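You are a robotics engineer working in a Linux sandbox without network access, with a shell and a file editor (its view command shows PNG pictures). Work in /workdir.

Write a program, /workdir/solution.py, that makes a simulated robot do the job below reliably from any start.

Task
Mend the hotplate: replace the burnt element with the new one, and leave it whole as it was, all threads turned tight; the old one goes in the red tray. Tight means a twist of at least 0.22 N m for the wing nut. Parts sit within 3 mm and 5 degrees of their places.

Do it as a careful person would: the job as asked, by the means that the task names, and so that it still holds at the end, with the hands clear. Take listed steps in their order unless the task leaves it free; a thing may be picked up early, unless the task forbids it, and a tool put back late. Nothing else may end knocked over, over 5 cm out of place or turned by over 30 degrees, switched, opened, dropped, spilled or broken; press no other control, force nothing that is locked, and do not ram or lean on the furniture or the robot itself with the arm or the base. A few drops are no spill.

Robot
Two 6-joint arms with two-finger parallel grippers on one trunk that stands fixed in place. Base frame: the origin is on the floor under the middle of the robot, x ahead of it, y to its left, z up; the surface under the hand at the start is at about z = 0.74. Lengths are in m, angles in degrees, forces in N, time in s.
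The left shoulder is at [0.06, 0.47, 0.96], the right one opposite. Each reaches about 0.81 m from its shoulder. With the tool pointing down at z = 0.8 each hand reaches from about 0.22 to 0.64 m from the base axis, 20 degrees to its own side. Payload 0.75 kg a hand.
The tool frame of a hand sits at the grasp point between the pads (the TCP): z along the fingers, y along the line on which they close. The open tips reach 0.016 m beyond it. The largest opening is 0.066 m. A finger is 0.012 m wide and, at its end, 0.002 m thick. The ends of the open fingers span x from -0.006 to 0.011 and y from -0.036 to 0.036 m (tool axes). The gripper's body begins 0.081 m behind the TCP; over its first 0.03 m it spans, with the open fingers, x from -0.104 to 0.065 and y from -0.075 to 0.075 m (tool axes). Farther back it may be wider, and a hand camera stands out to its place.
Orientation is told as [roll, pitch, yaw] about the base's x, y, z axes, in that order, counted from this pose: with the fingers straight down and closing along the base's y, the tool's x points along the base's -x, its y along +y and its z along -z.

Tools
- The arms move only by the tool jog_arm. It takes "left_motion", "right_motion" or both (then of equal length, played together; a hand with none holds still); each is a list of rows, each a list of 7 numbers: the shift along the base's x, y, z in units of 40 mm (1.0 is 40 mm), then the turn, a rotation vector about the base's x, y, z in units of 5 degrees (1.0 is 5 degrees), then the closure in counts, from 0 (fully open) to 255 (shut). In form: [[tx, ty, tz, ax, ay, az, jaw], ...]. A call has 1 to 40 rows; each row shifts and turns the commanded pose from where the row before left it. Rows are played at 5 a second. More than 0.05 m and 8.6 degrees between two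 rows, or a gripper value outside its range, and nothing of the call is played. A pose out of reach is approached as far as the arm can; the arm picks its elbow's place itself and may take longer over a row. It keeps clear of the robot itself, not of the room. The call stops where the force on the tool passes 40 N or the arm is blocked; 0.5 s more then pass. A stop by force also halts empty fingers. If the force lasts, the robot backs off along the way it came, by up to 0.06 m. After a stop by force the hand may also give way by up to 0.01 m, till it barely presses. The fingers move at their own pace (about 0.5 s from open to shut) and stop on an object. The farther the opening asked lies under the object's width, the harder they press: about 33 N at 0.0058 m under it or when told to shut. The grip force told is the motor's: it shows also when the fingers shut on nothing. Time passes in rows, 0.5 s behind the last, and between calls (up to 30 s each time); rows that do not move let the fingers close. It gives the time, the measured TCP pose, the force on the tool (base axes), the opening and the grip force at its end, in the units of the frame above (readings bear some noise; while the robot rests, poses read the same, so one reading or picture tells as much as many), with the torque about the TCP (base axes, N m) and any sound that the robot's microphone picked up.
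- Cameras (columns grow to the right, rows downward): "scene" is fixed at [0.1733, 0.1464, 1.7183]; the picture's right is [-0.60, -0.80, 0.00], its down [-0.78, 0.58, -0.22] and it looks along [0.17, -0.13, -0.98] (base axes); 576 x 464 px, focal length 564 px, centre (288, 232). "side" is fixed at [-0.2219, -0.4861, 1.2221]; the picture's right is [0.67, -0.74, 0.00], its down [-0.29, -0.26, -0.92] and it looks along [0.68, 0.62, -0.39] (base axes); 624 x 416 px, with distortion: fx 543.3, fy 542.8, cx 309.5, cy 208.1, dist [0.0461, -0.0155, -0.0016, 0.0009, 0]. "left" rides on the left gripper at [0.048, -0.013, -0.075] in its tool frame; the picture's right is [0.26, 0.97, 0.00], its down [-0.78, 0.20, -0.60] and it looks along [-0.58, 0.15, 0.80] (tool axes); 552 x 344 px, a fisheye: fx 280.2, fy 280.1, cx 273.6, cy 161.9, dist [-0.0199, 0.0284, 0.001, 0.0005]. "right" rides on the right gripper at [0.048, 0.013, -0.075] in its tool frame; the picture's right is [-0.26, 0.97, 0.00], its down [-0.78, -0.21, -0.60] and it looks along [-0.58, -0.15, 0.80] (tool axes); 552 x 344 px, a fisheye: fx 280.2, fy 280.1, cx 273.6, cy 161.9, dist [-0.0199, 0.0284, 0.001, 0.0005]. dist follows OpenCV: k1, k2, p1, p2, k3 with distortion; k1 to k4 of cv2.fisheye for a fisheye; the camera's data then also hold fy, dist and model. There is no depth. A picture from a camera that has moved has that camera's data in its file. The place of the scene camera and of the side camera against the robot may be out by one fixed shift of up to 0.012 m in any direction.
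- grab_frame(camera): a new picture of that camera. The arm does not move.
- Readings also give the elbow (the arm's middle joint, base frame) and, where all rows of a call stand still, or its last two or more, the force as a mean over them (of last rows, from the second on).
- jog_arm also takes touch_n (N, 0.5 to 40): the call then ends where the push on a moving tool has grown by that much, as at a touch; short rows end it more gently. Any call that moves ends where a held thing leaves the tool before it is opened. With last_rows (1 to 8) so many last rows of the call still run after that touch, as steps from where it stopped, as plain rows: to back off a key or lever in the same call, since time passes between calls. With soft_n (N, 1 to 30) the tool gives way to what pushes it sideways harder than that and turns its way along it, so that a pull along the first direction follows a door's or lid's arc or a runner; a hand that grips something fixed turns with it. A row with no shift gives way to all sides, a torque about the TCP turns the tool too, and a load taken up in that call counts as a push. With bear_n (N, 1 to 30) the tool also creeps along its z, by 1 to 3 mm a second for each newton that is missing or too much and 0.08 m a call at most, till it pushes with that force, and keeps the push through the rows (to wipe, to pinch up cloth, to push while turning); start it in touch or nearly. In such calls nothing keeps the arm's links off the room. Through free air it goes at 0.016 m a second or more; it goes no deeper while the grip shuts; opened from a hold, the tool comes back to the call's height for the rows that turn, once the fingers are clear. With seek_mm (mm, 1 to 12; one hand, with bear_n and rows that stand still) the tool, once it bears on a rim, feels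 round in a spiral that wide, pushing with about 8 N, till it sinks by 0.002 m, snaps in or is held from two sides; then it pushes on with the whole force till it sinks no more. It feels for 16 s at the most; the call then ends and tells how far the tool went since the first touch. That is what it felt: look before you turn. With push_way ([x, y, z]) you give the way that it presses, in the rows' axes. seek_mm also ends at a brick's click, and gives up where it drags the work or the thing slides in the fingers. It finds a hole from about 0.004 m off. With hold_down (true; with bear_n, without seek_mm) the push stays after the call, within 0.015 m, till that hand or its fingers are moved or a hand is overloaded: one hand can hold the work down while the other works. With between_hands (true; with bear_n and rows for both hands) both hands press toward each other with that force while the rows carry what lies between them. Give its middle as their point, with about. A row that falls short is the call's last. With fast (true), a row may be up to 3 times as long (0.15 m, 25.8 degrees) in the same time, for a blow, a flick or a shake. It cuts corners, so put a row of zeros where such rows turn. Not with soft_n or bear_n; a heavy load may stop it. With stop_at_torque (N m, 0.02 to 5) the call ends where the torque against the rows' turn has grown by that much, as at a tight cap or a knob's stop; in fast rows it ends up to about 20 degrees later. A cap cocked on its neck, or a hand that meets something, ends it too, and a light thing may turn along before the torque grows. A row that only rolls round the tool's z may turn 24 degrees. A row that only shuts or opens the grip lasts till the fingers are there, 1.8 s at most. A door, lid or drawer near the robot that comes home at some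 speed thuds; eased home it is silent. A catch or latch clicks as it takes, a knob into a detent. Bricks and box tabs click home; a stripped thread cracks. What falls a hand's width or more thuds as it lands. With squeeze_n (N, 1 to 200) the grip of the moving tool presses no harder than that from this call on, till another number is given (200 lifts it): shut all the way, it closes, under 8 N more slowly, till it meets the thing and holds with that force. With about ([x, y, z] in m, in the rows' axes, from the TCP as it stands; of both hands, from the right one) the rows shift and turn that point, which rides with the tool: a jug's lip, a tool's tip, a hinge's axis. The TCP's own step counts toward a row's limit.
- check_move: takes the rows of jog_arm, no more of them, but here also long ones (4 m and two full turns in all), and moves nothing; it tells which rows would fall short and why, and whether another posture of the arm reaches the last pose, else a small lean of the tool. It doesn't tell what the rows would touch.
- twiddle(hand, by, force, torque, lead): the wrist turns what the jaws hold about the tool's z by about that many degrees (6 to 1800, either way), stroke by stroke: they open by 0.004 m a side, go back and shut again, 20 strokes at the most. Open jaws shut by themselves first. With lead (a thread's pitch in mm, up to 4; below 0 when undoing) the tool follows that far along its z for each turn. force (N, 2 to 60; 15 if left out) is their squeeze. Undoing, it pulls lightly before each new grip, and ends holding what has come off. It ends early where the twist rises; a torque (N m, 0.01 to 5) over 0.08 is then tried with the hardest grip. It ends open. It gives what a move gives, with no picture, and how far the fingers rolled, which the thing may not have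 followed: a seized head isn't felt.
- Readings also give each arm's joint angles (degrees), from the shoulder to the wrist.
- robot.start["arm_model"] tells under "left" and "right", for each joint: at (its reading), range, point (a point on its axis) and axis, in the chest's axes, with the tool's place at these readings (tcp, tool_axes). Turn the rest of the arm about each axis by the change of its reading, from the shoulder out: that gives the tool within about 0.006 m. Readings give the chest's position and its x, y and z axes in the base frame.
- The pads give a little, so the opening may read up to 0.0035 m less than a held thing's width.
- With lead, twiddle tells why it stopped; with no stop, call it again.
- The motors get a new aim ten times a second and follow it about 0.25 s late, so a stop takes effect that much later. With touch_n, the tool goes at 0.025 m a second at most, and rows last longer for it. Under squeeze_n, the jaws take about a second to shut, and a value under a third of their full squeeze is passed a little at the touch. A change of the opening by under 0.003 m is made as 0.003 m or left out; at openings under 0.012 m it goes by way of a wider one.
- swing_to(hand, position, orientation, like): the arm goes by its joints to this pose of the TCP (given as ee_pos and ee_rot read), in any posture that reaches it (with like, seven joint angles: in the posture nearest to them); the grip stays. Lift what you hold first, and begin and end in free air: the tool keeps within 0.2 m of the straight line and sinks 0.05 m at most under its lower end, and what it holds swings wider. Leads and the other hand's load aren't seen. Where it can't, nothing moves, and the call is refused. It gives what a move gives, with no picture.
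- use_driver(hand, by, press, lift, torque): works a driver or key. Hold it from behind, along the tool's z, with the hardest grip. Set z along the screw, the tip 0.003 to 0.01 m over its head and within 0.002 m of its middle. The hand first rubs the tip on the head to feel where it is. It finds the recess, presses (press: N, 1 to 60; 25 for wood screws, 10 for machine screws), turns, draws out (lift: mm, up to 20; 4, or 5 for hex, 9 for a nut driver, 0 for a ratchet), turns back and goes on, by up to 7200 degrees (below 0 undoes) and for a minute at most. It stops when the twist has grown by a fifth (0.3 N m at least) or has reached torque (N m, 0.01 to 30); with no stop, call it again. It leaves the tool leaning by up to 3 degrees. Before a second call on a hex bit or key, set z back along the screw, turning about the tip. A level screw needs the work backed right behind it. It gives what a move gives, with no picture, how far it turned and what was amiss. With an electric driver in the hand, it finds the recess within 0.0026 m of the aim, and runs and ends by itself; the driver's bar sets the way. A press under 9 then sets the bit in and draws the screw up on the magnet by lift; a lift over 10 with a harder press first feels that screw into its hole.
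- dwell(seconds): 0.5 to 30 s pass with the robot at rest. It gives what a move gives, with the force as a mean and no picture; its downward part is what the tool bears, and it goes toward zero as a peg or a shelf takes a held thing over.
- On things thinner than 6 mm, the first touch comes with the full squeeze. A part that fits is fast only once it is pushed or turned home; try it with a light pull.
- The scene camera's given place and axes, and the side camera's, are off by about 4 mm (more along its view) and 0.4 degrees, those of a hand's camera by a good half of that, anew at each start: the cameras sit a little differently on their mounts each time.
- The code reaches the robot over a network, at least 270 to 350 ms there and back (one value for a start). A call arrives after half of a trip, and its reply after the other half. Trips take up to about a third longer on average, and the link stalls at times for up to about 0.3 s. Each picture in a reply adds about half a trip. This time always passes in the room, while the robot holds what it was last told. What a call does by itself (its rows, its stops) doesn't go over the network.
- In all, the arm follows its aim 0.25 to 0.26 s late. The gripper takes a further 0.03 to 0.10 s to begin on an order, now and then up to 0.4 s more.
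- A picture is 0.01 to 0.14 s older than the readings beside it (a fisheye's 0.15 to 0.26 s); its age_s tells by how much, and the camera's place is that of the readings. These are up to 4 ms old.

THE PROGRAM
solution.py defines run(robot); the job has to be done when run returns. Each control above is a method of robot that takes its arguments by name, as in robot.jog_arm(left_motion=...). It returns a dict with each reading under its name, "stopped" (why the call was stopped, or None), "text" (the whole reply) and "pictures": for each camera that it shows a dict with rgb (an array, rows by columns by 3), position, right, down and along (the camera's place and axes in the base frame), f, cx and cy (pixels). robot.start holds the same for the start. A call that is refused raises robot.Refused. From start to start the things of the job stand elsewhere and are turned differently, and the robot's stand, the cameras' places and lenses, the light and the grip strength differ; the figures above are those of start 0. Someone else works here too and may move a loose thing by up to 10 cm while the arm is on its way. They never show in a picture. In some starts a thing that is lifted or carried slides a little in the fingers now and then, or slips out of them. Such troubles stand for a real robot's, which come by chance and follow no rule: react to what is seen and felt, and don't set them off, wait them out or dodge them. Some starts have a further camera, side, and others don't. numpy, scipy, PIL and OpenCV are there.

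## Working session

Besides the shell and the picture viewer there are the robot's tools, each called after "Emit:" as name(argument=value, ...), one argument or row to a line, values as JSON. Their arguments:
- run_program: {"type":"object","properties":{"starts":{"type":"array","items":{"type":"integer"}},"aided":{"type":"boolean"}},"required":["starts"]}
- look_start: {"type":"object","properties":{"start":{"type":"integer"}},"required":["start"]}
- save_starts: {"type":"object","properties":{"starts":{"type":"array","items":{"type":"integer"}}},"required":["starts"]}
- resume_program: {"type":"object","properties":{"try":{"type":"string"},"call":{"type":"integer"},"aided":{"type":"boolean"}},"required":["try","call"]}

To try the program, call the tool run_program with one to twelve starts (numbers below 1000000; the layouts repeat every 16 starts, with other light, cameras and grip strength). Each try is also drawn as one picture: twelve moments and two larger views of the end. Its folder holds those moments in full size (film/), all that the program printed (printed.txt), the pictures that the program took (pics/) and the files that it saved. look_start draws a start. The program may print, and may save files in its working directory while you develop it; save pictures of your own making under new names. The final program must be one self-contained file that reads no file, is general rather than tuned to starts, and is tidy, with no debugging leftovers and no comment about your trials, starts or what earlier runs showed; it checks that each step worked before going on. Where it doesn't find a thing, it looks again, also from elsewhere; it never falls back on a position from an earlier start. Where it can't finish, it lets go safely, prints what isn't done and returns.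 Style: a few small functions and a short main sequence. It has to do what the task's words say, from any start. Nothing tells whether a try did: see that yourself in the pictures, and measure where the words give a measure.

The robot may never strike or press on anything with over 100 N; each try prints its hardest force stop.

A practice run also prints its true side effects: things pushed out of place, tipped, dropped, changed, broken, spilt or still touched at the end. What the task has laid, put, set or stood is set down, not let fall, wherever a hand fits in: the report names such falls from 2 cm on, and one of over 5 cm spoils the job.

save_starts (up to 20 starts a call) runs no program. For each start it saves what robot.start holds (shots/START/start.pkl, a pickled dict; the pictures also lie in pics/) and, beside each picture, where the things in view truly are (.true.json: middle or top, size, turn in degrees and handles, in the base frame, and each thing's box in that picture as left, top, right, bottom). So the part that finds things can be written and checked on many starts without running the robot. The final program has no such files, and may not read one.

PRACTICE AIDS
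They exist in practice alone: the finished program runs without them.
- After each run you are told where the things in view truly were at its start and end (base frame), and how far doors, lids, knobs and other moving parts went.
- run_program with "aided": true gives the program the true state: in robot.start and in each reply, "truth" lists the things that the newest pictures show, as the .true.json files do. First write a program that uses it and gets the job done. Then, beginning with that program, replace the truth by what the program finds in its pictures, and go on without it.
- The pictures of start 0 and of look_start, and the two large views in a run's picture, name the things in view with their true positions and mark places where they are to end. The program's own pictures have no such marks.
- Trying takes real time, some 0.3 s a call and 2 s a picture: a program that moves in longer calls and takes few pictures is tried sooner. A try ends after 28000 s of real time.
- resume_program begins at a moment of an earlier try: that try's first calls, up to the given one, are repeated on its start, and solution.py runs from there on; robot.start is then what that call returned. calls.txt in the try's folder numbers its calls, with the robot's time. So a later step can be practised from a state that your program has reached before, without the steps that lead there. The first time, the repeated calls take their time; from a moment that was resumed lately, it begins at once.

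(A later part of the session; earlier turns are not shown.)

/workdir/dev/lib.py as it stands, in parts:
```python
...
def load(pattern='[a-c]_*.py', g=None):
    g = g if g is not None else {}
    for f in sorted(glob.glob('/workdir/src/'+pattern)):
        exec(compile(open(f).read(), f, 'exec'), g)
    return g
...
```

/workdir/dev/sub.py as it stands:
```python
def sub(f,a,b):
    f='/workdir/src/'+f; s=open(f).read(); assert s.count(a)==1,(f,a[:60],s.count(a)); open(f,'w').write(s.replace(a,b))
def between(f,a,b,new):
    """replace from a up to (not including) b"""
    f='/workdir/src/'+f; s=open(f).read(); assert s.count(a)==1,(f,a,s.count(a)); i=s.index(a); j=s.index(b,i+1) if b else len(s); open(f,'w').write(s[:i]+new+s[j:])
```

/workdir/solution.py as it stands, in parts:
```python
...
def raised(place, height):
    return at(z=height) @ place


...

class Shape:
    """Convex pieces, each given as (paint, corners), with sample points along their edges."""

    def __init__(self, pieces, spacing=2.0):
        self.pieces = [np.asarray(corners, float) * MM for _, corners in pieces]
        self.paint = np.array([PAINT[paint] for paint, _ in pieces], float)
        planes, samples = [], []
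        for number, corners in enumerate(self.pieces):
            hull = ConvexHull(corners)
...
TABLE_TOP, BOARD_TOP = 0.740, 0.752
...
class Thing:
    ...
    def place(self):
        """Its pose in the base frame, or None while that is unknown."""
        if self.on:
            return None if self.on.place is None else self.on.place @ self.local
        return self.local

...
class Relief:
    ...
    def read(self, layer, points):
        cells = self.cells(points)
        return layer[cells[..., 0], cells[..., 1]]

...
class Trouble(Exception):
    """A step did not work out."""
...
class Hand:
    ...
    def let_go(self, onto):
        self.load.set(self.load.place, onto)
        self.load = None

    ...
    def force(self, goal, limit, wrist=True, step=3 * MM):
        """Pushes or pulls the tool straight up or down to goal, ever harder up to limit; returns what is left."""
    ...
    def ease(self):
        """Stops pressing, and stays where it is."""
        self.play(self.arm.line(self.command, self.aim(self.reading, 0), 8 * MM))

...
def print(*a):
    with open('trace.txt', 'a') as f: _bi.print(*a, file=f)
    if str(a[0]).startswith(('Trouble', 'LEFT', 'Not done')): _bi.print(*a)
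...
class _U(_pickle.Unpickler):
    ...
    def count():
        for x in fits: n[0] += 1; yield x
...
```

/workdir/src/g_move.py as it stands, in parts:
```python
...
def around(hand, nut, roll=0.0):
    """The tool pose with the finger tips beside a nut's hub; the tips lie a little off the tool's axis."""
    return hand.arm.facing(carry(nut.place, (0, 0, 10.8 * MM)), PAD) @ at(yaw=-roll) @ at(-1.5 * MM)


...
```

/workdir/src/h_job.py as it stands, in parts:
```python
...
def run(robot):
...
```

```bash
cd /workdir && cat src/h_job.py; cat dev/build.py
```

```text
# ---------------------------------------------------------------- the job

def take_off(bench, part):
    if part in bench.nuts and part.on is bench.base:
        unscrew(bench, part)
    if not bench.lies_free(part):
        set_aside(bench, part)


def in_the_tray(element):
    return np.array([at(0, 0, 4 * MM - BOARD_TOP, yaw) @ at(31 * MM) @ element.lying for yaw in (0, 180)])


def take_out(bench, element):
    """Straight to the tray if the way is easy; else aside, till the other element has made room."""
    leg = plan(bench, element, in_the_tray(element), bench.tray)
    (discard if leg and leg.cost < 13 else take_off)(bench, element)


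def discard(bench, element):
    if not bench.in_tray(element):
        move(bench, element, in_the_tray(element), bench.tray)
    if not bench.in_tray(element):
        raise Trouble(f'the {element.name} does not lie in the tray')


def check_on(bench, element):
    bench.survey(element)
    discard(bench, element)


def put_in(bench, part):
    move(bench, part, part.seat[None], bench.base)
    if part.on is not bench.base or not near(part.local, part.seat, 2.8 * MM, 3):
        raise Trouble(f'the {part.name} does not sit right')


def screw_on(bench, nut):
    if nut.on is not bench.base:
        start = raised(nut.seat, THREAD_TOP - COVER_TOP)
        move(bench, nut, np.array([start @ at(yaw=yaw) for yaw in range(0, 180, 15)]), bench.base)
    screw_down(bench, nut)


def back_off(bench):
    """Opens the hands that hold nothing and lifts them off the work."""
    for hand in bench.hands:
        if not near(hand.place, hand.home, 0.05, 20):
            if not hand.load:
                hand.grip(max(WINGS_CLEAR, float(hand['grip_width'])))
            hand.go(hand.arm.at_height(hand.place, hand.place[2, 3] + 30 * MM), pace=0.008)


def attempt(bench, step, thing, tries=8):
    """Does a step; after trouble it takes a fresh look at the bench and tries again."""
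    for number in range(tries):
        try:
            if number or bench.new.place is None:
                back_off(bench)
                bench.survey(thing if number else None, closely=number % 3 == 2)
            if number in (2, 5) and bench.holder(thing):
                set_aside(bench, thing)
            step(bench, thing)
            return True
        except Trouble as trouble:
            print(f'Trouble: {trouble}.')
    return False


def finish(bench):
    """Sets down whatever is still held and takes the hands clear."""
    for hand in bench.hands:
        if hand.load:
            attempt(bench, set_aside, hand.load, 2)
    for _ in range(3):
        try:
            back_off(bench)
            return bench.park(*bench.hands)
        except Trouble as trouble:
            print(f'Trouble: {trouble}.')


def job(bench):
    return [*((take_off, part) for part in (*bench.nuts, bench.cover)),
            (take_out, bench.burnt), (put_in, bench.new), (discard, bench.burnt), (put_in, bench.cover),
            *((screw_on, nut) for nut in bench.nuts), (check_on, bench.burnt)]


def run(robot):
    bench = Bench(robot)
    steps = job(bench)
    while steps and attempt(bench, *steps[0]):
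        steps.pop(0)
    finish(bench)
    for step, thing in steps:
        print(f'Not done: {step.__name__.replace("_", " ")} the {thing.name}.')
import sys,glob
# build.py [extra files...]: src + extras -> solution.py
s=''.join(open(f).read() for f in sorted(glob.glob('/workdir/src/*.py')) if not any(f.endswith(a[1:]) for a in sys.argv[1:] if a[0]=='-'))
for f in sys.argv[1:]:
    if f[0]!='-': s+='\n'+open(f).read()
open('/workdir/solution.py','w').write(s)
compile(s,'solution.py','exec')
```

```bash
cd /workdir && cp -r src src_old5 && python3 - <<'E'
import sys; sys.path.insert(0,'dev')
from sub import sub
sub('src/h_job.py','''def finish(bench):
    """Sets down whatever is still held and takes the hands clear."""
    for hand in bench.hands:
        if hand.load:
            attempt(bench, set_aside, hand.load, 2)
''','''def lay_down(hand):
    """Lowers the load where it is, by feel alone, till it rests on something."""
    with suppress(Trouble):
        hand.force(raised(hand.place, TABLE_TOP - hand.place[2, 3]), 5)
        hand.ease()
        hand.let_go(None)


def finish(bench):
    """Sets down whatever is still held and takes the hands clear."""
    for hand in bench.hands:
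        if hand.load:
            attempt(bench, set_aside, hand.load, 2)
        if hand.load:
            lay_down(hand)
''')
E
cat > dev/t_giveup.py <<'E'

def put(bench, hand, place, onto):
    raise Trouble('test: cannot put')

def job(bench):
    return [(set_aside, bench.new)]

_attempt = attempt
def attempt(bench, step, thing, tries=2):
    return _attempt(bench, step, thing, min(tries, 2))
E
python3 dev/build.py dev/log.py dev/trace.py dev/t_giveup.py && tail -20 solution.py | head -5; grep -n "def attempt\|attempt" dev/trace.py dev/log.py | head
```

```text
        for t in (b.base, b.tray, b.board, b.leaflet, *b.parts):
            n = Thing(t.name, t.shape); t.stances, t.lying = n.stances, n.lying
    else: _B[0] = B(robot)
    job = lambda b: J(b)[first:UPTO]
    try:
dev/trace.py:39:def _att(bench, step, thing, *a, _f=attempt):
dev/trace.py:42:attempt = _att; _STEPS = []
dev/trace.py:59:        while steps and attempt(b, *steps[0]): steps.pop(0)Traceback (most recent call last):
  File "<stdin>", line 3, in <module>
  File "/workdir/dev/sub.py", line 2, in sub
    f='/workdir/src/'+f; s=open(f).read(); assert s.count(a)==1,(f,a[:60],s.count(a)); open(f,'w').write(s.replace(a,b))
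                           ~~~~^^^
FileNotFoundError: [Errno 2] No such file or directory: '/workdir/src/src/h_job.py'
```

Emit:
run_program(
  starts=[0,5],
  aided=true,
)

```text
start 0: the program ran to its end; ended at 59 s after 28 calls; force stops 0; side effects: hot element is still touched; picture: runs/025_start0/film.png
truly, at the start (base frame, m): new element middle [0.373, -0.037, 0.774], turned -80.0 degrees; plate cover middle [0.39, 0.18, 0.808], turned -90.0 degrees; wing nut middle [0.39, 0.248, 0.806], turned -90.0 degrees; wing nut middle [0.39, 0.112, 0.806], turned -90.0 degrees; burnt element middle [0.359, 0.18, 0.788], turned -90.0 degrees; hot tray top [0.37, -0.187, 0.756], turned -90.0 degrees; hotplate middle [0.37, 0.18, 0.783], turned -90.0 degrees; repair board middle [0.35, 0.18, 0.754], turned -90.0 degrees; red tray middle [0.37, -0.187, 0.767], turned -90.0 degrees; hotplate leaflet middle [0.648, 0.064, 0.873], turned -91.0 degrees
truly, at the end (base frame, m): new element middle [0.34, 0.44, 0.926], turned -90.0 degrees; plate cover middle [0.39, 0.18, 0.808], turned -90.0 degrees; wing nut middle [0.39, 0.248, 0.806], turned -90.0 degrees; wing nut middle [0.39, 0.112, 0.806], turned -90.0 degrees; burnt element middle [0.359, 0.18, 0.788], turned -90.0 degrees; hot tray top [0.37, -0.187, 0.756], turned -90.0 degrees; hotplate middle [0.37, 0.18, 0.783], turned -90.0 degrees; repair board middle [0.35, 0.18, 0.754], turned -90.0 degrees; red tray middle [0.37, -0.187, 0.767], turned -90.0 degrees
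Trouble: test: cannot put.
Trouble: test: cannot put.
Trouble: test: cannot put.
Trouble: test: cannot put.
LEFT UNDONE [('set_aside', 'new element')] real 57s cpu 9s

start 5: the program ran to its end; ended at 66 s after 28 calls; force stops 0; side effects: hot element is still touched; picture: runs/025_start5/film.png
truly, at the start (base frame, m): new element middle [0.333, -0.061, 0.764], turned -7.0 degrees; plate cover middle [0.44, 0.13, 0.808], turned -90.0 degrees; wing nut middle [0.44, 0.198, 0.806], turned -90.0 degrees; wing nut middle [0.44, 0.062, 0.806], turned -90.0 degrees; burnt element middle [0.409, 0.13, 0.788], turned -90.0 degrees; hot tray top [0.42, -0.237, 0.756], turned -90.0 degrees; hotplate middle [0.42, 0.13, 0.783], turned -90.0 degrees; repair board middle [0.4, 0.13, 0.754], turned -90.0 degrees; red tray middle [0.42, -0.237, 0.767], turned -90.0 degrees
truly, at the end (base frame, m): new element middle [0.342, 0.445, 0.952], turned -90.0 degrees; plate cover middle [0.44, 0.13, 0.808], turned -90.0 degrees; wing nut middle [0.44, 0.198, 0.806], turned -90.0 degrees; wing nut middle [0.44, 0.062, 0.806], turned -90.0 degrees; burnt element middle [0.409, 0.13, 0.788], turned -90.0 degrees; hot tray top [0.42, -0.237, 0.756], turned -90.0 degrees; red tray middle [0.42, -0.237, 0.767], turned -90.0 degrees; hotplate middle [0.42, 0.13, 0.783], turned -90.0 degrees; repair board middle [0.4, 0.13, 0.754], turned -90.0 degrees
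Trouble: test: cannot put.
Trouble: test: cannot put.
Trouble: test: cannot put.
Trouble: test: cannot put.
LEFT UNDONE [('set_aside', 'new element')] real 62s cpu 10s
```

```bash
cd /workdir && python3 - <<'E'
import sys; sys.path.insert(0,'dev')
from sub import sub
sub('h_job.py','''def finish(bench):
    """Sets down whatever is still held and takes the hands clear."""
    for hand in bench.hands:
        if hand.load:
            attempt(bench, set_aside, hand.load, 2)
''','''def lay_down(hand):
    """Lowers the load where it is, by feel alone, till it rests on something."""
    with suppress(Trouble):
        hand.force(raised(hand.place, TABLE_TOP - hand.place[2, 3]), 5)
        hand.ease()
        hand.let_go(None)


def finish(bench):
    """Sets down whatever is still held and takes the hands clear."""
    for hand in bench.hands:
        if hand.load:
            attempt(bench, set_aside, hand.load, 2)
        if hand.load:
            lay_down(hand)
''')
E
python3 dev/build.py dev/log.py dev/trace.py dev/t_giveup.py && grep -c lay_down solution.py
```

```text
2
```

Emit:
run_program(
  starts=[0,5],
  aided=true,
)

```text
start 0: the program ran to its end; ended at 161 s after 98 calls; force stops 0; side effects: none; picture: runs/026_start0/film.png
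truly, at the start (base frame, m): new element middle [0.373, -0.037, 0.774], turned -80.0 degrees; plate cover middle [0.39, 0.18, 0.808], turned -90.0 degrees; wing nut middle [0.39, 0.248, 0.806], turned -90.0 degrees; wing nut middle [0.39, 0.112, 0.806], turned -90.0 degrees; burnt element middle [0.359, 0.18, 0.788], turned -90.0 degrees; hot tray top [0.37, -0.187, 0.756], turned -90.0 degrees; hotplate middle [0.37, 0.18, 0.783], turned -90.0 degrees; repair board middle [0.35, 0.18, 0.754], turned -90.0 degrees; red tray middle [0.37, -0.187, 0.767], turned -90.0 degrees; hotplate leaflet middle [0.648, 0.064, 0.873], turned -91.0 degrees
truly, at the end (base frame, m): new element middle [0.339, 0.44, 0.764], turned -90.0 degrees; plate cover middle [0.39, 0.18, 0.808], turned -90.0 degrees; wing nut middle [0.39, 0.248, 0.806], turned -90.0 degrees; wing nut middle [0.39, 0.112, 0.806], turned -90.0 degrees; burnt element middle [0.359, 0.18, 0.788], turned -90.0 degrees; hot tray top [0.37, -0.187, 0.756], turned -90.0 degrees; hotplate middle [0.37, 0.18, 0.783], turned -90.0 degrees; red tray middle [0.37, -0.187, 0.767], turned -90.0 degrees; repair board middle [0.35, 0.18, 0.754], turned -90.0 degrees
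Trouble: test: cannot put.
Trouble: test: cannot put.
Trouble: test: cannot put.
Trouble: test: cannot put.
LEFT UNDONE [('set_aside', 'new element')] real 171s cpu 10s

start 5: the program ran to its end; ended at 186 s after 106 calls; force stops 0; side effects: none; picture: runs/026_start5/film.png
truly, at the start (base frame, m): new element middle [0.333, -0.061, 0.764], turned -7.0 degrees; plate cover middle [0.44, 0.13, 0.808], turned -90.0 degrees; wing nut middle [0.44, 0.198, 0.806], turned -90.0 degrees; wing nut middle [0.44, 0.062, 0.806], turned -90.0 degrees; burnt element middle [0.409, 0.13, 0.788], turned -90.0 degrees; hot tray top [0.42, -0.237, 0.756], turned -90.0 degrees; hotplate middle [0.42, 0.13, 0.783], turned -90.0 degrees; repair board middle [0.4, 0.13, 0.754], turned -90.0 degrees; red tray middle [0.42, -0.237, 0.767], turned -90.0 degrees
truly, at the end (base frame, m): new element middle [0.355, 0.446, 0.764], turned -90.0 degrees; plate cover middle [0.44, 0.13, 0.808], turned -90.0 degrees; wing nut middle [0.44, 0.198, 0.806], turned -90.0 degrees; wing nut middle [0.44, 0.062, 0.806], turned -90.0 degrees; burnt element middle [0.409, 0.13, 0.788], turned -90.0 degrees; hot tray top [0.42, -0.237, 0.756], turned -90.0 degrees; red tray middle [0.42, -0.237, 0.767], turned -90.0 degrees; hotplate middle [0.42, 0.13, 0.783], turned -90.0 degrees; repair board middle [0.4, 0.13, 0.754], turned -90.0 degrees
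Trouble: test: cannot put.
Trouble: test: cannot put.
Trouble: test: cannot put.
Trouble: test: cannot put.
LEFT UNDONE [('set_aside', 'new element')] real 196s cpu 11s
```

```bash
cd /workdir && python3 dev/build.py && python3 - <<'E'
import ast,re,collections
s=open('solution.py').read(); t=ast.parse(s)
print(len(s.splitlines()),'lines; longest',max(map(len,s.splitlines())))
words=collections.Counter(re.findall(r'[A-Za-z_]\w*',s))
defs=[n.name for n in ast.walk(t) if isinstance(n,(ast.FunctionDef,ast.ClassDef))]
print('defs unused:',[d for d in defs if words[d]<2])
stores={n.id for n in ast.walk(t) if isinstance(n,ast.Name) and isinstance(n.ctx,ast.Store)}
loads={n.id for n in ast.walk(t) if isinstance(n,ast.Name) and isinstance(n.ctx,ast.Load)}
print('names unused:',stores-loads)
ast_=[n for n in ast.walk(t) if isinstance(n,ast.Attribute)]
print('attrs unused:',{n.attr for n in ast_ if isinstance(n.ctx,ast.Store)}-{n.attr for n in ast_ if isinstance(n.ctx,ast.Load)})
for f in ast.walk(t):
    if isinstance(f,ast.FunctionDef):
        l={n.id for n in ast.walk(f) if isinstance(n,ast.Name) and isinstance(n.ctx,ast.Load)}
        st={n.id for n in ast.walk(f) if isinstance(n,ast.Name) and isinstance(n.ctx,ast.Store)}|{a.arg for a in f.args.args}
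        u=st-l-{'_','self'}
        if u: print(f.name,u)
print([w for w in ('truth','open(','pickle','print(','sleep','TODO','debug','run 0','start 0') if w in s])
print('paints unused', [k for k in re.findall(r'(\w+)=\(',s[s.index('PAINT = '):s.index('class Shape')]) if s.count("'"+k+"'")==0])
E
grep -n "print(" solution.py; md5sum solution.py
```

```text
1521 lines; longest 120
defs unused: ['run', '__getitem__']
names unused: {'CORNER', 'CELL', 'SIZE', 'score', '_'}
attrs unused: set()
search {'score'}
['print(']
paints unused []
1481:            print(f'Trouble: {trouble}.')
1505:            print(f'Trouble: {trouble}.')
1521:        print(f'Not done: {step.__name__.replace("_", " ")} the {thing.name}.')
610c64e9227a7eab9e5a0e2495879202  solution.py
```

Emit:
run_program(
  starts=[100,101,102,103,104,105,106,107,108,109,110,111],
)

```text
start 100: the program ran to its end; ended at 1546 s after 795 calls; force stops 0; side effects: none; picture: runs/027_start100/film.png
truly, at the start (base frame, m): new element middle [0.389, -0.09, 0.774], turned -90.0 degrees; plate cover middle [0.39, 0.13, 0.808], turned -90.0 degrees; wing nut middle [0.39, 0.198, 0.806], turned -90.0 degrees; wing nut middle [0.39, 0.062, 0.806], turned -90.0 degrees; burnt element middle [0.359, 0.13, 0.788], turned -90.0 degrees; hot tray top [0.37, -0.237, 0.756], turned -90.0 degrees; red tray middle [0.37, -0.237, 0.767], turned -90.0 degrees; hotplate middle [0.37, 0.13, 0.783], turned -90.0 degrees; repair board middle [0.35, 0.13, 0.754], turned -90.0 degrees; hotplate leaflet middle [0.67, 0.124, 0.873], turned -93.0 degrees
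truly, at the end (base frame, m): new element middle [0.36, 0.129, 0.788], turned -90.0 degrees; plate cover middle [0.392, 0.13, 0.808], turned -90.0 degrees; wing nut middle [0.391, 0.198, 0.806], turned -117.0 degrees; wing nut middle [0.391, 0.062, 0.806], turned -109.0 degrees; burnt element middle [0.371, -0.236, 0.768], turned -90.0 degrees; hot tray top [0.371, -0.237, 0.756], turned -90.0 degrees; red tray middle [0.371, -0.237, 0.767], turned -90.0 degrees; hotplate middle [0.371, 0.13, 0.783], turned -90.0 degrees; repair board middle [0.351, 0.13, 0.754], turned -90.0 degrees
Trouble: the fingers missed the left wing nut.

start 101: the program ran to its end; ended at 1537 s after 846 calls; force stops 0; side effects: none; picture: runs/027_start101/film.png
truly, at the start (base frame, m): new element middle [0.333, -0.061, 0.764], turned -7.0 degrees; plate cover middle [0.44, 0.13, 0.808], turned -90.0 degrees; wing nut middle [0.44, 0.198, 0.806], turned -90.0 degrees; wing nut middle [0.44, 0.062, 0.806], turned -90.0 degrees; burnt element middle [0.409, 0.13, 0.788], turned -90.0 degrees; hot tray top [0.42, -0.237, 0.756], turned -90.0 degrees; hotplate middle [0.42, 0.13, 0.783], turned -90.0 degrees; repair board middle [0.4, 0.13, 0.754], turned -90.0 degrees; red tray middle [0.42, -0.237, 0.767], turned -90.0 degrees; hotplate leaflet middle [0.721, 0.074, 0.873], turned -84.0 degrees
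truly, at the end (base frame, m): new element middle [0.411, 0.129, 0.788], turned -90.0 degrees; plate cover middle [0.442, 0.128, 0.808], turned -90.0 degrees; wing nut middle [0.442, 0.197, 0.806], turned -112.0 degrees; wing nut middle [0.442, 0.061, 0.806], turned -113.0 degrees; burnt element middle [0.42, -0.238, 0.768], turned -90.0 degrees; hot tray top [0.421, -0.238, 0.756], turned -90.0 degrees; red tray middle [0.421, -0.238, 0.767], turned -90.0 degrees; hotplate middle [0.422, 0.129, 0.783], turned -90.0 degrees; repair board middle [0.401, 0.129, 0.754], turned -90.0 degrees

start 102: the program ran to its end; ended at 1515 s after 835 calls; force stops 0; side effects: none; picture: runs/027_start102/film.png
truly, at the start (base frame, m): new element middle [0.471, -0.05, 0.771], turned 104.0 degrees; plate cover middle [0.44, 0.13, 0.808], turned -90.0 degrees; wing nut middle [0.44, 0.198, 0.806], turned -90.0 degrees; wing nut middle [0.44, 0.062, 0.806], turned -90.0 degrees; burnt element middle [0.409, 0.13, 0.788], turned -90.0 degrees; hot tray top [0.42, -0.237, 0.756], turned -90.0 degrees; red tray middle [0.42, -0.237, 0.767], turned -90.0 degrees; hotplate middle [0.42, 0.13, 0.783], turned -90.0 degrees; repair board middle [0.4, 0.13, 0.754], turned -90.0 degrees
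truly, at the end (base frame, m): new element middle [0.409, 0.13, 0.788], turned -90.0 degrees; plate cover middle [0.44, 0.13, 0.808], turned -90.0 degrees; wing nut middle [0.44, 0.198, 0.806], turned -131.0 degrees; wing nut middle [0.439, 0.062, 0.806], turned -131.0 degrees; burnt element middle [0.422, -0.235, 0.768], turned -90.0 degrees; hot tray top [0.42, -0.237, 0.756], turned -90.0 degrees; red tray middle [0.42, -0.237, 0.767], turned -90.0 degrees; hotplate middle [0.42, 0.131, 0.783], turned -90.0 degrees; repair board middle [0.4, 0.13, 0.754], turned -90.0 degrees

start 103: the program ran to its end; ended at 1388 s after 764 calls; force stops 0; side effects: none; picture: runs/027_start103/film.png
truly, at the start (base frame, m): new element middle [0.387, -0.053, 0.771], turned -78.0 degrees; plate cover middle [0.39, 0.13, 0.808], turned -90.0 degrees; wing nut middle [0.39, 0.198, 0.806], turned -90.0 degrees; wing nut middle [0.39, 0.062, 0.806], turned -90.0 degrees; burnt element middle [0.359, 0.13, 0.788], turned -90.0 degrees; hot tray top [0.37, -0.237, 0.756], turned -90.0 degrees; hotplate middle [0.37, 0.13, 0.783], turned -90.0 degrees; red tray middle [0.37, -0.237, 0.767], turned -90.0 degrees; repair board middle [0.35, 0.13, 0.754], turned -90.0 degrees; hotplate leaflet middle [0.647, 0.114, 0.873], turned -96.0 degrees
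truly, at the end (base frame, m): new element middle [0.357, 0.132, 0.788], turned -90.0 degrees; plate cover middle [0.388, 0.132, 0.808], turned -90.0 degrees; wing nut middle [0.387, 0.2, 0.806], turned -173.0 degrees; wing nut middle [0.388, 0.064, 0.806], turned -157.0 degrees; burnt element middle [0.372, -0.236, 0.768], turned 90.0 degrees; hot tray top [0.37, -0.236, 0.756], turned -90.0 degrees; red tray middle [0.37, -0.236, 0.767], turned -90.0 degrees; hotplate middle [0.367, 0.132, 0.783], turned -90.0 degrees; repair board middle [0.35, 0.131, 0.754], turned -90.0 degrees

start 104: the program ran to its end; ended at 1404 s after 766 calls; force stops 0; side effects: none; picture: runs/027_start104/film.png
truly, at the start (base frame, m): new element middle [0.496, 0.012, 0.77], turned -86.0 degrees; plate cover middle [0.49, 0.18, 0.808], turned -90.0 degrees; wing nut middle [0.49, 0.248, 0.806], turned -90.0 degrees; wing nut middle [0.49, 0.112, 0.806], turned -90.0 degrees; burnt element middle [0.459, 0.18, 0.788], turned -90.0 degrees; hot tray top [0.47, -0.187, 0.756], turned -90.0 degrees; hotplate middle [0.47, 0.18, 0.783], turned -90.0 degrees; repair board middle [0.45, 0.18, 0.754], turned -90.0 degrees; red tray middle [0.47, -0.187, 0.767], turned -90.0 degrees; hotplate leaflet middle [0.767, 0.13, 0.873], turned -102.0 degrees
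truly, at the end (base frame, m): new element middle [0.46, 0.18, 0.788], turned -90.0 degrees; plate cover middle [0.491, 0.18, 0.808], turned -90.0 degrees; wing nut middle [0.49, 0.248, 0.806], turned -129.0 degrees; wing nut middle [0.49, 0.112, 0.806], turned -138.0 degrees; burnt element middle [0.471, -0.186, 0.768], turned -90.0 degrees; hot tray top [0.47, -0.187, 0.756], turned -90.0 degrees; red tray middle [0.47, -0.187, 0.767], turned -90.0 degrees; repair board middle [0.45, 0.18, 0.754], turned -90.0 degrees; hotplate middle [0.47, 0.18, 0.783], turned -90.0 degrees

start 105: the program ran to its end; ended at 1547 s after 803 calls; force stops 0; side effects: none; picture: runs/027_start105/film.png
truly, at the start (base frame, m): new element middle [0.439, -0.14, 0.774], turned -90.0 degrees; plate cover middle [0.44, 0.08, 0.808], turned -90.0 degrees; wing nut middle [0.44, 0.148, 0.806], turned -90.0 degrees; wing nut middle [0.44, 0.012, 0.806], turned -90.0 degrees; burnt element middle [0.409, 0.08, 0.788], turned -90.0 degrees; hot tray top [0.42, -0.287, 0.756], turned -90.0 degrees; red tray middle [0.42, -0.287, 0.767], turned -90.0 degrees; hotplate middle [0.42, 0.08, 0.783], turned -90.0 degrees; repair board middle [0.4, 0.08, 0.754], turned -90.0 degrees
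truly, at the end (base frame, m): new element middle [0.409, 0.08, 0.788], turned -90.0 degrees; plate cover middle [0.441, 0.08, 0.808], turned -90.0 degrees; wing nut middle [0.44, 0.149, 0.806], turned -135.0 degrees; wing nut middle [0.44, 0.013, 0.806], turned -132.0 degrees; burnt element middle [0.423, -0.286, 0.768], turned 90.0 degrees; hot tray top [0.42, -0.287, 0.756], turned -90.0 degrees; red tray middle [0.42, -0.287, 0.767], turned -90.0 degrees; hotplate middle [0.42, 0.081, 0.783], turned -90.0 degrees; repair board middle [0.4, 0.08, 0.754], turned -90.0 degrees

start 106: the program ran to its end; ended at 1596 s after 842 calls; force stops 0; side effects: none; picture: runs/027_start106/film.png
truly, at the start (base frame, m): new element middle [0.353, -0.092, 0.77], turned -77.0 degrees; plate cover middle [0.44, 0.08, 0.808], turned -90.0 degrees; wing nut middle [0.44, 0.148, 0.806], turned -90.0 degrees; wing nut middle [0.44, 0.012, 0.806], turned -90.0 degrees; burnt element middle [0.409, 0.08, 0.788], turned -90.0 degrees; hot tray top [0.42, -0.287, 0.756], turned -90.0 degrees; hotplate middle [0.42, 0.08, 0.783], turned -90.0 degrees; repair board middle [0.4, 0.08, 0.754], turned -90.0 degrees; red tray middle [0.42, -0.287, 0.767], turned -90.0 degrees; hotplate leaflet middle [0.688, -0.023, 0.873], turned -89.0 degrees
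truly, at the end (base frame, m): new element middle [0.408, 0.083, 0.788], turned -90.0 degrees; plate cover middle [0.438, 0.084, 0.808], turned -90.0 degrees; wing nut middle [0.438, 0.151, 0.806], turned 40.0 degrees; wing nut middle [0.439, 0.015, 0.806], turned -53.0 degrees; burnt element middle [0.421, -0.286, 0.768], turned -90.0 degrees; hot tray top [0.421, -0.287, 0.756], turned -90.0 degrees; red tray middle [0.421, -0.287, 0.767], turned -90.0 degrees; hotplate middle [0.419, 0.083, 0.783], turned -90.0 degrees; repair board middle [0.4, 0.08, 0.754], turned -90.0 degrees

start 107: the program ran to its end; ended at 1431 s after 741 calls; force stops 0; side effects: none; picture: runs/027_start107/film.png
truly, at the start (base frame, m): new element middle [0.389, -0.19, 0.774], turned -90.0 degrees; plate cover middle [0.39, 0.03, 0.808], turned -90.0 degrees; wing nut middle [0.39, 0.098, 0.806], turned -90.0 degrees; wing nut middle [0.39, -0.038, 0.806], turned -90.0 degrees; burnt element middle [0.359, 0.03, 0.788], turned -90.0 degrees; hot tray top [0.37, -0.337, 0.756], turned -90.0 degrees; red tray middle [0.37, -0.337, 0.767], turned -90.0 degrees; hotplate middle [0.37, 0.03, 0.783], turned -90.0 degrees; repair board middle [0.35, 0.03, 0.754], turned -90.0 degrees; hotplate leaflet middle [0.662, -0.021, 0.873], turned -93.0 degrees
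truly, at the end (base frame, m): new element middle [0.358, 0.029, 0.788], turned -91.0 degrees; plate cover middle [0.39, 0.029, 0.808], turned -90.0 degrees; wing nut middle [0.39, 0.097, 0.806], turned -115.0 degrees; wing nut middle [0.389, -0.039, 0.806], turned 37.0 degrees; burnt element middle [0.372, -0.336, 0.768], turned -90.0 degrees; hot tray top [0.37, -0.337, 0.756], turned -90.0 degrees; red tray middle [0.37, -0.337, 0.767], turned -90.0 degrees; green tray middle [0.58, 0.692, 0.76], turned -90.0 degrees

start 108: the program ran to its end; ended at 1572 s after 818 calls; force stops 0; side effects: none; picture: runs/027_start108/film.png
truly, at the start (base frame, m): new element middle [0.498, -0.012, 0.774], turned 175.0 degrees; plate cover middle [0.49, 0.18, 0.808], turned -90.0 degrees; wing nut middle [0.49, 0.248, 0.806], turned -90.0 degrees; wing nut middle [0.49, 0.112, 0.806], turned -90.0 degrees; burnt element middle [0.459, 0.18, 0.788], turned -90.0 degrees; hot tray top [0.47, -0.187, 0.756], turned -90.0 degrees; red tray middle [0.47, -0.187, 0.767], turned -90.0 degrees; hotplate middle [0.47, 0.18, 0.783], turned -90.0 degrees; repair board middle [0.45, 0.18, 0.754], turned -90.0 degrees
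truly, at the end (base frame, m): new element middle [0.461, 0.179, 0.788], turned -90.0 degrees; plate cover middle [0.492, 0.179, 0.808], turned -90.0 degrees; wing nut middle [0.491, 0.247, 0.806], turned -161.0 degrees; wing nut middle [0.491, 0.111, 0.806], turned -113.0 degrees; burnt element middle [0.47, -0.187, 0.768], turned -90.0 degrees; hot tray top [0.471, -0.187, 0.756], turned -90.0 degrees; repair board middle [0.451, 0.18, 0.754], turned -90.0 degrees; hotplate middle [0.471, 0.179, 0.783], turned -90.0 degrees; red tray middle [0.471, -0.187, 0.767], turned -90.0 degrees
Trouble: the left camera does not see the cover.

start 109: the program ran to its end; ended at 1577 s after 827 calls; force stops 0; side effects: none; picture: runs/027_start109/film.png
truly, at the start (base frame, m): new element middle [0.389, -0.14, 0.774], turned -90.0 degrees; plate cover middle [0.39, 0.08, 0.808], turned -90.0 degrees; wing nut middle [0.39, 0.148, 0.806], turned -90.0 degrees; wing nut middle [0.39, 0.012, 0.806], turned -90.0 degrees; burnt element middle [0.359, 0.08, 0.788], turned -90.0 degrees; hot tray top [0.37, -0.287, 0.756], turned -90.0 degrees; red tray middle [0.37, -0.287, 0.767], turned -90.0 degrees; hotplate middle [0.37, 0.08, 0.783], turned -90.0 degrees; repair board middle [0.35, 0.08, 0.754], turned -90.0 degrees; hotplate leaflet middle [0.669, 0.061, 0.873], turned -94.0 degrees
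truly, at the end (base frame, m): new element middle [0.357, 0.083, 0.788], turned -90.0 degrees; plate cover middle [0.388, 0.083, 0.808], turned -90.0 degrees; wing nut middle [0.388, 0.151, 0.806], turned 174.0 degrees; wing nut middle [0.388, 0.015, 0.806], turned 31.0 degrees; burnt element middle [0.371, -0.285, 0.768], turned -89.0 degrees; hot tray top [0.37, -0.286, 0.756], turned -90.0 degrees; red tray middle [0.37, -0.286, 0.767], turned -90.0 degrees; hotplate middle [0.368, 0.083, 0.783], turned -90.0 degrees; repair board middle [0.35, 0.081, 0.754], turned -90.0 degrees
Trouble: the right camera does not see the new element.

start 110: the program ran to its end; ended at 1412 s after 756 calls; force stops 0; side effects: none; picture: runs/027_start110/film.png
truly, at the start (base frame, m): new element middle [0.439, 0.01, 0.774], turned -90.0 degrees; plate cover middle [0.44, 0.23, 0.808], turned -90.0 degrees; wing nut middle [0.44, 0.298, 0.806], turned -90.0 degrees; wing nut middle [0.44, 0.162, 0.806], turned -90.0 degrees; burnt element middle [0.409, 0.23, 0.788], turned -90.0 degrees; hot tray top [0.42, -0.137, 0.756], turned -90.0 degrees; red tray middle [0.42, -0.137, 0.767], turned -90.0 degrees; hotplate middle [0.42, 0.23, 0.783], turned -90.0 degrees; repair board middle [0.4, 0.23, 0.754], turned -90.0 degrees
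truly, at the end (base frame, m): new element middle [0.41, 0.23, 0.788], turned -90.0 degrees; plate cover middle [0.441, 0.229, 0.808], turned -90.0 degrees; wing nut middle [0.441, 0.298, 0.806], turned -129.0 degrees; wing nut middle [0.44, 0.162, 0.806], turned -128.0 degrees; burnt element middle [0.421, -0.135, 0.768], turned 90.0 degrees; hot tray top [0.42, -0.137, 0.756], turned -90.0 degrees; repair board middle [0.4, 0.23, 0.754], turned -90.0 degrees; hotplate middle [0.42, 0.23, 0.783], turned -90.0 degrees; red tray middle [0.42, -0.137, 0.767], turned -90.0 degrees

start 111: the program ran to its end; ended at 1609 s after 855 calls; force stops 0; side effects: none; picture: runs/027_start111/film.png
truly, at the start (base frame, m): new element middle [0.342, -0.097, 0.772], turned -94.0 degrees; plate cover middle [0.44, 0.13, 0.808], turned -90.0 degrees; wing nut middle [0.44, 0.198, 0.806], turned -90.0 degrees; wing nut middle [0.44, 0.062, 0.806], turned -90.0 degrees; burnt element middle [0.409, 0.13, 0.788], turned -90.0 degrees; hot tray top [0.42, -0.237, 0.756], turned -90.0 degrees; hotplate middle [0.42, 0.13, 0.783], turned -90.0 degrees; red tray middle [0.42, -0.237, 0.767], turned -90.0 degrees; repair board middle [0.4, 0.13, 0.754], turned -90.0 degrees; hotplate leaflet middle [0.697, 0.055, 0.873], turned -89.0 degrees
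truly, at the end (base frame, m): new element middle [0.411, 0.128, 0.788], turned -90.0 degrees; plate cover middle [0.443, 0.128, 0.808], turned -90.0 degrees; wing nut middle [0.442, 0.197, 0.806], turned -131.0 degrees; wing nut middle [0.442, 0.061, 0.806], turned -125.0 degrees; burnt element middle [0.421, -0.237, 0.768], turned -90.0 degrees; hot tray top [0.421, -0.238, 0.756], turned -90.0 degrees; red tray middle [0.421, -0.238, 0.767], turned -90.0 degrees; hotplate middle [0.422, 0.129, 0.783], turned -90.0 degrees; repair board middle [0.401, 0.129, 0.754], turned -90.0 degrees
```

```bash
cd /workdir; ls runs/027_start106 runs/027_start106/film; tail -42 runs/027_start106/calls.txt | cut -c1-260; cat dev/tight.py; python3 dev/tight.py 024_start59
```

```text
runs/027_start106:
calls.txt
film
film.png
pics
printed.txt
solution.py

runs/027_start106/film:
00_0s.png
01_48s.png
02_98s.png
03_163s.png
04_261s.png
05_403s.png
06_616s.png
07_764s.png
08_944s.png
09_1163s.png
10_1439s.png
11_1596s.png
801 1514.0 s jog_arm
802 1514.4 s grab_frame
803 1516.4 s jog_arm
804 1518.1 s jog_arm
805 1519.5 s jog_arm
806 1520.9 s jog_arm
807 1522.9 s jog_arm
808 1529.2 s jog_arm
809 1532.4 s jog_arm
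810 1532.7 s grab_frame
811 1534.8 s jog_arm
812 1536.6 s jog_arm
813 1538.0 s jog_arm
814 1539.7 s jog_arm
815 1541.9 s jog_arm
816 1548.1 s jog_arm
817 1551.5 s jog_arm
818 1551.8 s grab_frame
819 1553.9 s jog_arm
820 1555.5 s jog_arm
821 1557.0 s jog_arm
822 1558.4 s jog_arm
823 1560.4 s jog_arm
824 1561.9 s jog_arm
825 1564.1 s jog_arm
826 1566.2 s jog_arm
827 1570.5 s jog_arm
828 1571.9 s jog_arm
829 1573.3 s jog_arm
830 1574.7 s jog_arm
831 1576.1 s jog_arm
832 1577.6 s jog_arm
833 1579.0 s jog_arm
834 1580.4 s jog_arm
835 1581.8 s jog_arm
836 1584.3 s jog_arm
837 1587.2 s jog_arm
838 1587.5 s grab_frame
839 1589.4 s jog_arm
840 1590.5 s swing_to
841 1595.3 s jog_arm
842 1595.7 s grab_frame
import re,glob,sys,pickle,numpy as np
for d in sorted(x for p in sys.argv[1:] for x in glob.glob(f'runs/{p}')):
    log,st,_=pickle.load(open(d+'/log.pkl','rb')); t=open(d+'/trace.txt').read()
    for m in re.finditer(r'#(\d+)\] tightened (\w+) in (\d+) \(\S+ (\S+)',t):
        end,n=int(m[1]),int(m[3]); side='left' if 'left_motion' in log[end-1][1] else 'right'
        q=[l[2][f'{side}_joint angles'][6] for l in log[end-n-1:end]]; M=[l[2][f'{side}_moment'][2] for l in log[end-n-1:end]]
        def truth(i,step):
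            while log[i][0]!='grab_frame': i+=step
            return min((x for x in log[i][2]['truth'] if x['name']=='wing nut'),key=lambda x:abs(x['centre'][2]-.806)*5-np.sign(float(m[4]))*x['centre'][1]*.1)['yaw']
        print(d[5:],side[0],f'{(truth(end,1)+180)%180-180:.0f} gf {log[end-1][2][side+"_gripper_force"]:.0f}',' '.join(f'{abs(a-q[0]):.0f}:{b:.2f}' for a,b in zip(q,M)))
024_start59 l -146 gf 34 0:0.00 1:0.33 5:0.34 8:0.28 10:0.38 14:0.31 16:0.47 19:0.51 22:0.59
024_start59 r -7 gf 33 0:-0.12 1:0.25 4:0.32 7:0.32 10:0.41 13:0.41 16:0.44 19:0.52 22:0.61
```

View /workdir/runs/027_start106/film.png

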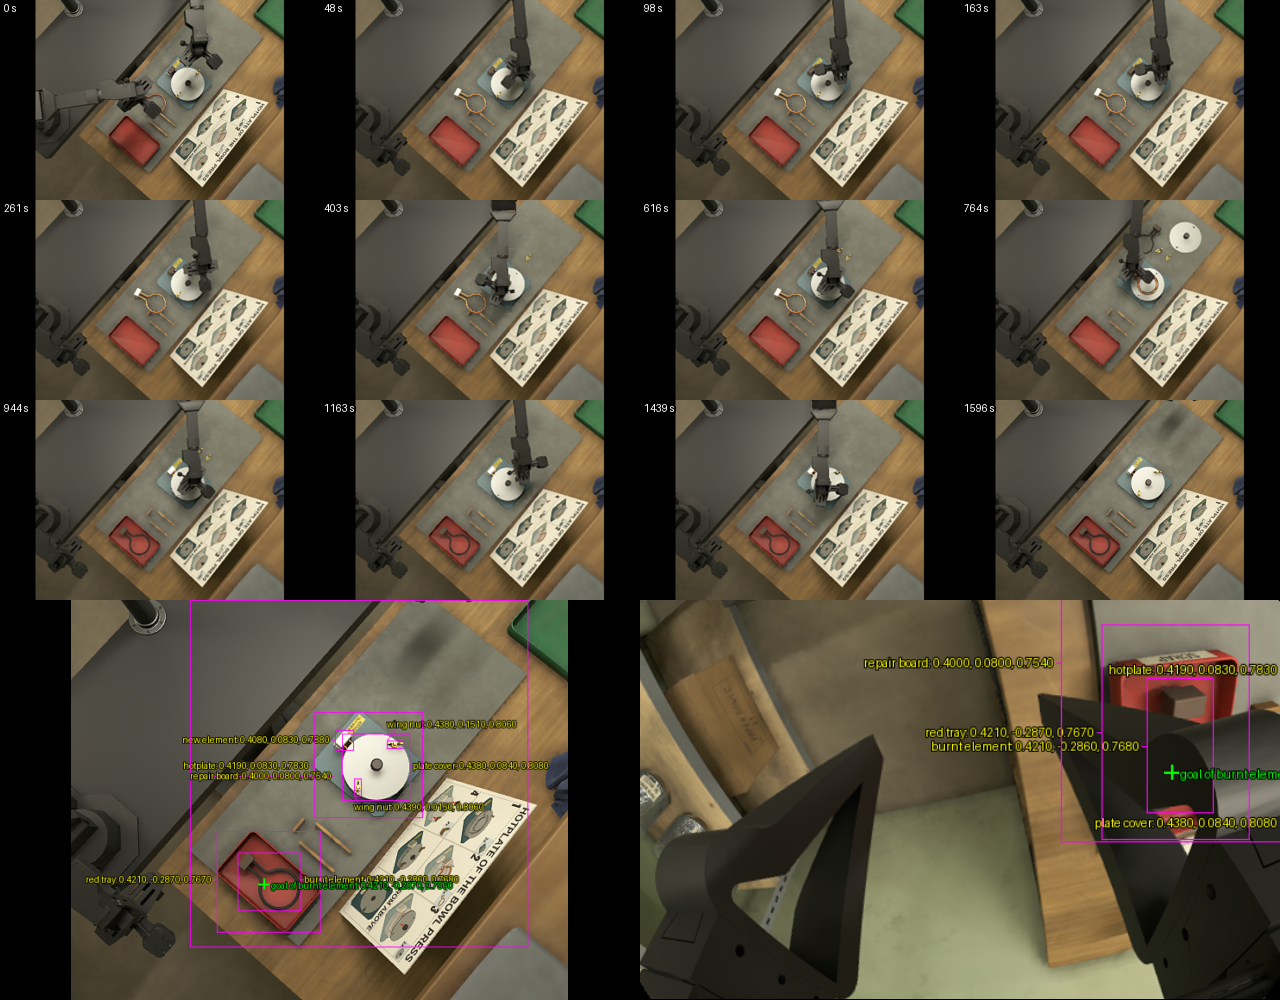

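```bash
cd /workdir && cat > dev/seat.py <<'E'
import re,glob,sys,pickle,numpy as np
rows=[]
for d in sorted(x for p in sys.argv[1:] for x in glob.glob(f'runs/{p}_start*')):
    log,st,_=pickle.load(open(d+'/log.pkl','rb')); t=open(d+'/trace.txt').read()
    nuts0=[x for x in st['truth'] if x['name']=='wing nut'] if 'truth' in st else []
    for m in re.finditer(r'#(\d+)\] tightened (\w+) in (\d+) \(\S+ (\S+)',t):
        end,n=int(m[1]),int(m[3]); side='left' if 'left_motion' in log[end-1][1] else 'right'
        y=log[end-1][2][f'{side}_ee_pos'][1]; x0=log[end-1][2][f'{side}_ee_pos'][0]
        series=[]
        for i in range(end,0,-1) :
            pass
        def nut(i):
            c=[x for x in log[i][2].get('truth',[]) if x['name']=='wing nut' and np.hypot(x['centre'][1]-y,x['centre'][0]-x0)<.04]
            return c[0] if c else None
        i=end
        while log[i][0]!='grab_frame' or not nut(i): i+=1
        e=nut(i); first=None
        for k in range(end-1,max(end-260,0),-1):
            if log[k][0]=='grab_frame' and nut(k):
                if nut(k)['centre'][2]>.8155: break
                first=nut(k)
        rows.append((d[5:],side[0],first['yaw'],first['centre'][2],e['yaw'],e['centre'][2],log[end-1][2][f'{side}_moment'][2],n,nuts0[0]['centre'][2] if nuts0 else 0))
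for r in sorted(rows,key=lambda r:(r[4]+90)%180)[::3]: print('%s %s put yaw %.0f z %.4f | end yaw %.0f z %.4f | M %.2f in %d | z0 %.4f'%r)
z=np.array([r[5] for r in rows]); print(len(rows), np.unique(z,return_counts=True))
E
python3 dev/seat.py 022 023 024
```

```text
024_start59 r put yaw 74 z 0.8140 | end yaw -7 z 0.8060 | M 0.61 in 8 | z0 0.8060
023_start49 l put yaw -90 z 0.8140 | end yaw -165 z 0.8060 | M 0.59 in 6 | z0 0.8060
024_start59 l put yaw -90 z 0.8140 | end yaw -146 z 0.8060 | M 0.59 in 8 | z0 0.8060
022_start42 l put yaw -90 z 0.8140 | end yaw -140 z 0.8060 | M 0.56 in 8 | z0 0.8060
024_start70 l put yaw -90 z 0.8140 | end yaw -134 z 0.8060 | M 0.71 in 11 | z0 0.8060
024_start63 l put yaw -89 z 0.8140 | end yaw -132 z 0.8060 | M 0.58 in 8 | z0 0.8060
022_start40 l put yaw -90 z 0.8140 | end yaw -131 z 0.8060 | M 0.60 in 6 | z0 0.8060
023_start55 l put yaw -91 z 0.8140 | end yaw -131 z 0.8060 | M 0.58 in 8 | z0 0.8060
024_start68 l put yaw -89 z 0.8140 | end yaw -131 z 0.8060 | M 0.56 in 9 | z0 0.8060
023_start51 l put yaw -90 z 0.8140 | end yaw -130 z 0.8060 | M 0.58 in 10 | z0 0.8060
023_start48 l put yaw -90 z 0.8140 | end yaw -129 z 0.8060 | M 0.57 in 6 | z0 0.8060
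022_start29 l put yaw -90 z 0.8140 | end yaw -128 z 0.8060 | M 0.56 in 6 | z0 0.8060
023_start52 l put yaw -89 z 0.8140 | end yaw -128 z 0.8060 | M 0.57 in 6 | z0 0.8060
023_start56 l put yaw -90 z 0.8140 | end yaw -127 z 0.8060 | M 0.60 in 9 | z0 0.8060
022_start18 l put yaw -91 z 0.8140 | end yaw -124 z 0.8060 | M 0.62 in 7 | z0 0.8060
024_start70 l put yaw -90 z 0.8140 | end yaw -124 z 0.8060 | M 0.63 in 7 | z0 0.8060
022_start41 l put yaw -90 z 0.8140 | end yaw -122 z 0.8060 | M 0.56 in 8 | z0 0.8060
024_start61 l put yaw -90 z 0.8140 | end yaw -121 z 0.8060 | M 0.56 in 6 | z0 0.8060
022_start46 l put yaw -90 z 0.8140 | end yaw -115 z 0.8060 | M 0.64 in 7 | z0 0.8060
024_start63 l put yaw -90 z 0.8140 | end yaw -115 z 0.8060 | M 0.60 in 7 | z0 0.8060
024_start68 l put yaw -90 z 0.8140 | end yaw -114 z 0.8060 | M 0.56 in 8 | z0 0.8060
022_start37 l put yaw -90 z 0.8140 | end yaw -112 z 0.8060 | M 0.61 in 9 | z0 0.8060
023_start53 l put yaw -89 z 0.8140 | end yaw -112 z 0.8060 | M 0.56 in 5 | z0 0.8060
024_start69 l put yaw -91 z 0.8140 | end yaw -111 z 0.8060 | M 0.57 in 8 | z0 0.8060
72 (array([0.806]), array([72]))
```

```bash
cd /workdir && for s in 100 108 109; do echo == $s; ls runs/027_start$s/pics | grep -E "scene.*png" | tr '\n' ' '; echo; cat runs/027_start$s/printed.txt; done; ls runs/027_start108/pics | grep png | wc -l; ls runs/027_start108/pics | head; cat dev/mont.py | head -20
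```

```text
== 100
000_scene.png 012_scene.png 601_scene.png 860_scene.png 
Trouble: the fingers missed the left wing nut.
== 108
000_scene.png 012_scene.png 523_scene.png 883_scene.png 
Trouble: the left camera does not see the cover.
== 109
000_scene.png 011_scene.png 410_scene.png 892_scene.png 
Trouble: the right camera does not see the new element.
142
000_left.json
000_left.png
000_right.json
000_right.png
000_scene.json
000_scene.png
000_side.json
000_side.png
012_scene.json
012_scene.png
import sys, cv2, numpy as np, os
# usage: mont.py out cols scale files...
out,cols,sc=sys.argv[1],int(sys.argv[2]),float(sys.argv[3])
ims=[]
for f in sys.argv[4:]:
    a=cv2.imread(f); a=cv2.resize(a,None,fx=sc,fy=sc,interpolation=cv2.INTER_CUBIC if sc>1 else cv2.INTER_AREA)
    cv2.putText(a,os.path.basename(f)[:-4],(4,14),0,0.5,(0,255,255),1); ims.append(a)
H=max(a.shape[0] for a in ims); W=max(a.shape[1] for a in ims)
rows=(len(ims)+cols-1)//cols
m=np.zeros((rows*H,cols*W,3),np.uint8)
for i,a in enumerate(ims): m[i//cols*H:i//cols*H+a.shape[0],i%cols*W:i%cols*W+a.shape[1]]=a
cv2.imwrite(out,m)
```

```bash
cd /workdir && cat > dev/around.py <<'E'
import sys,glob,os,subprocess
# around.py out RUNDIR:N ... : the three hand pictures before scene picture N, and that picture
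fs=[]
for a in sys.argv[2:]:
    d,n=a.split(':'); al=sorted(glob.glob(f'runs/{d}/pics/*.png'),key=lambda f:int(os.path.basename(f).split('_')[0]))
    i=al.index(f'runs/{d}/pics/{n}_scene.png'); fs+=al[i-3:i+1]
subprocess.run(['python3','dev/mont.py',sys.argv[1],'4','0.7',*fs])
E
python3 dev/around.py tmp/tr27.png 027_start100:601 027_start108:523 027_start109:410
```

```text
(no output)
```

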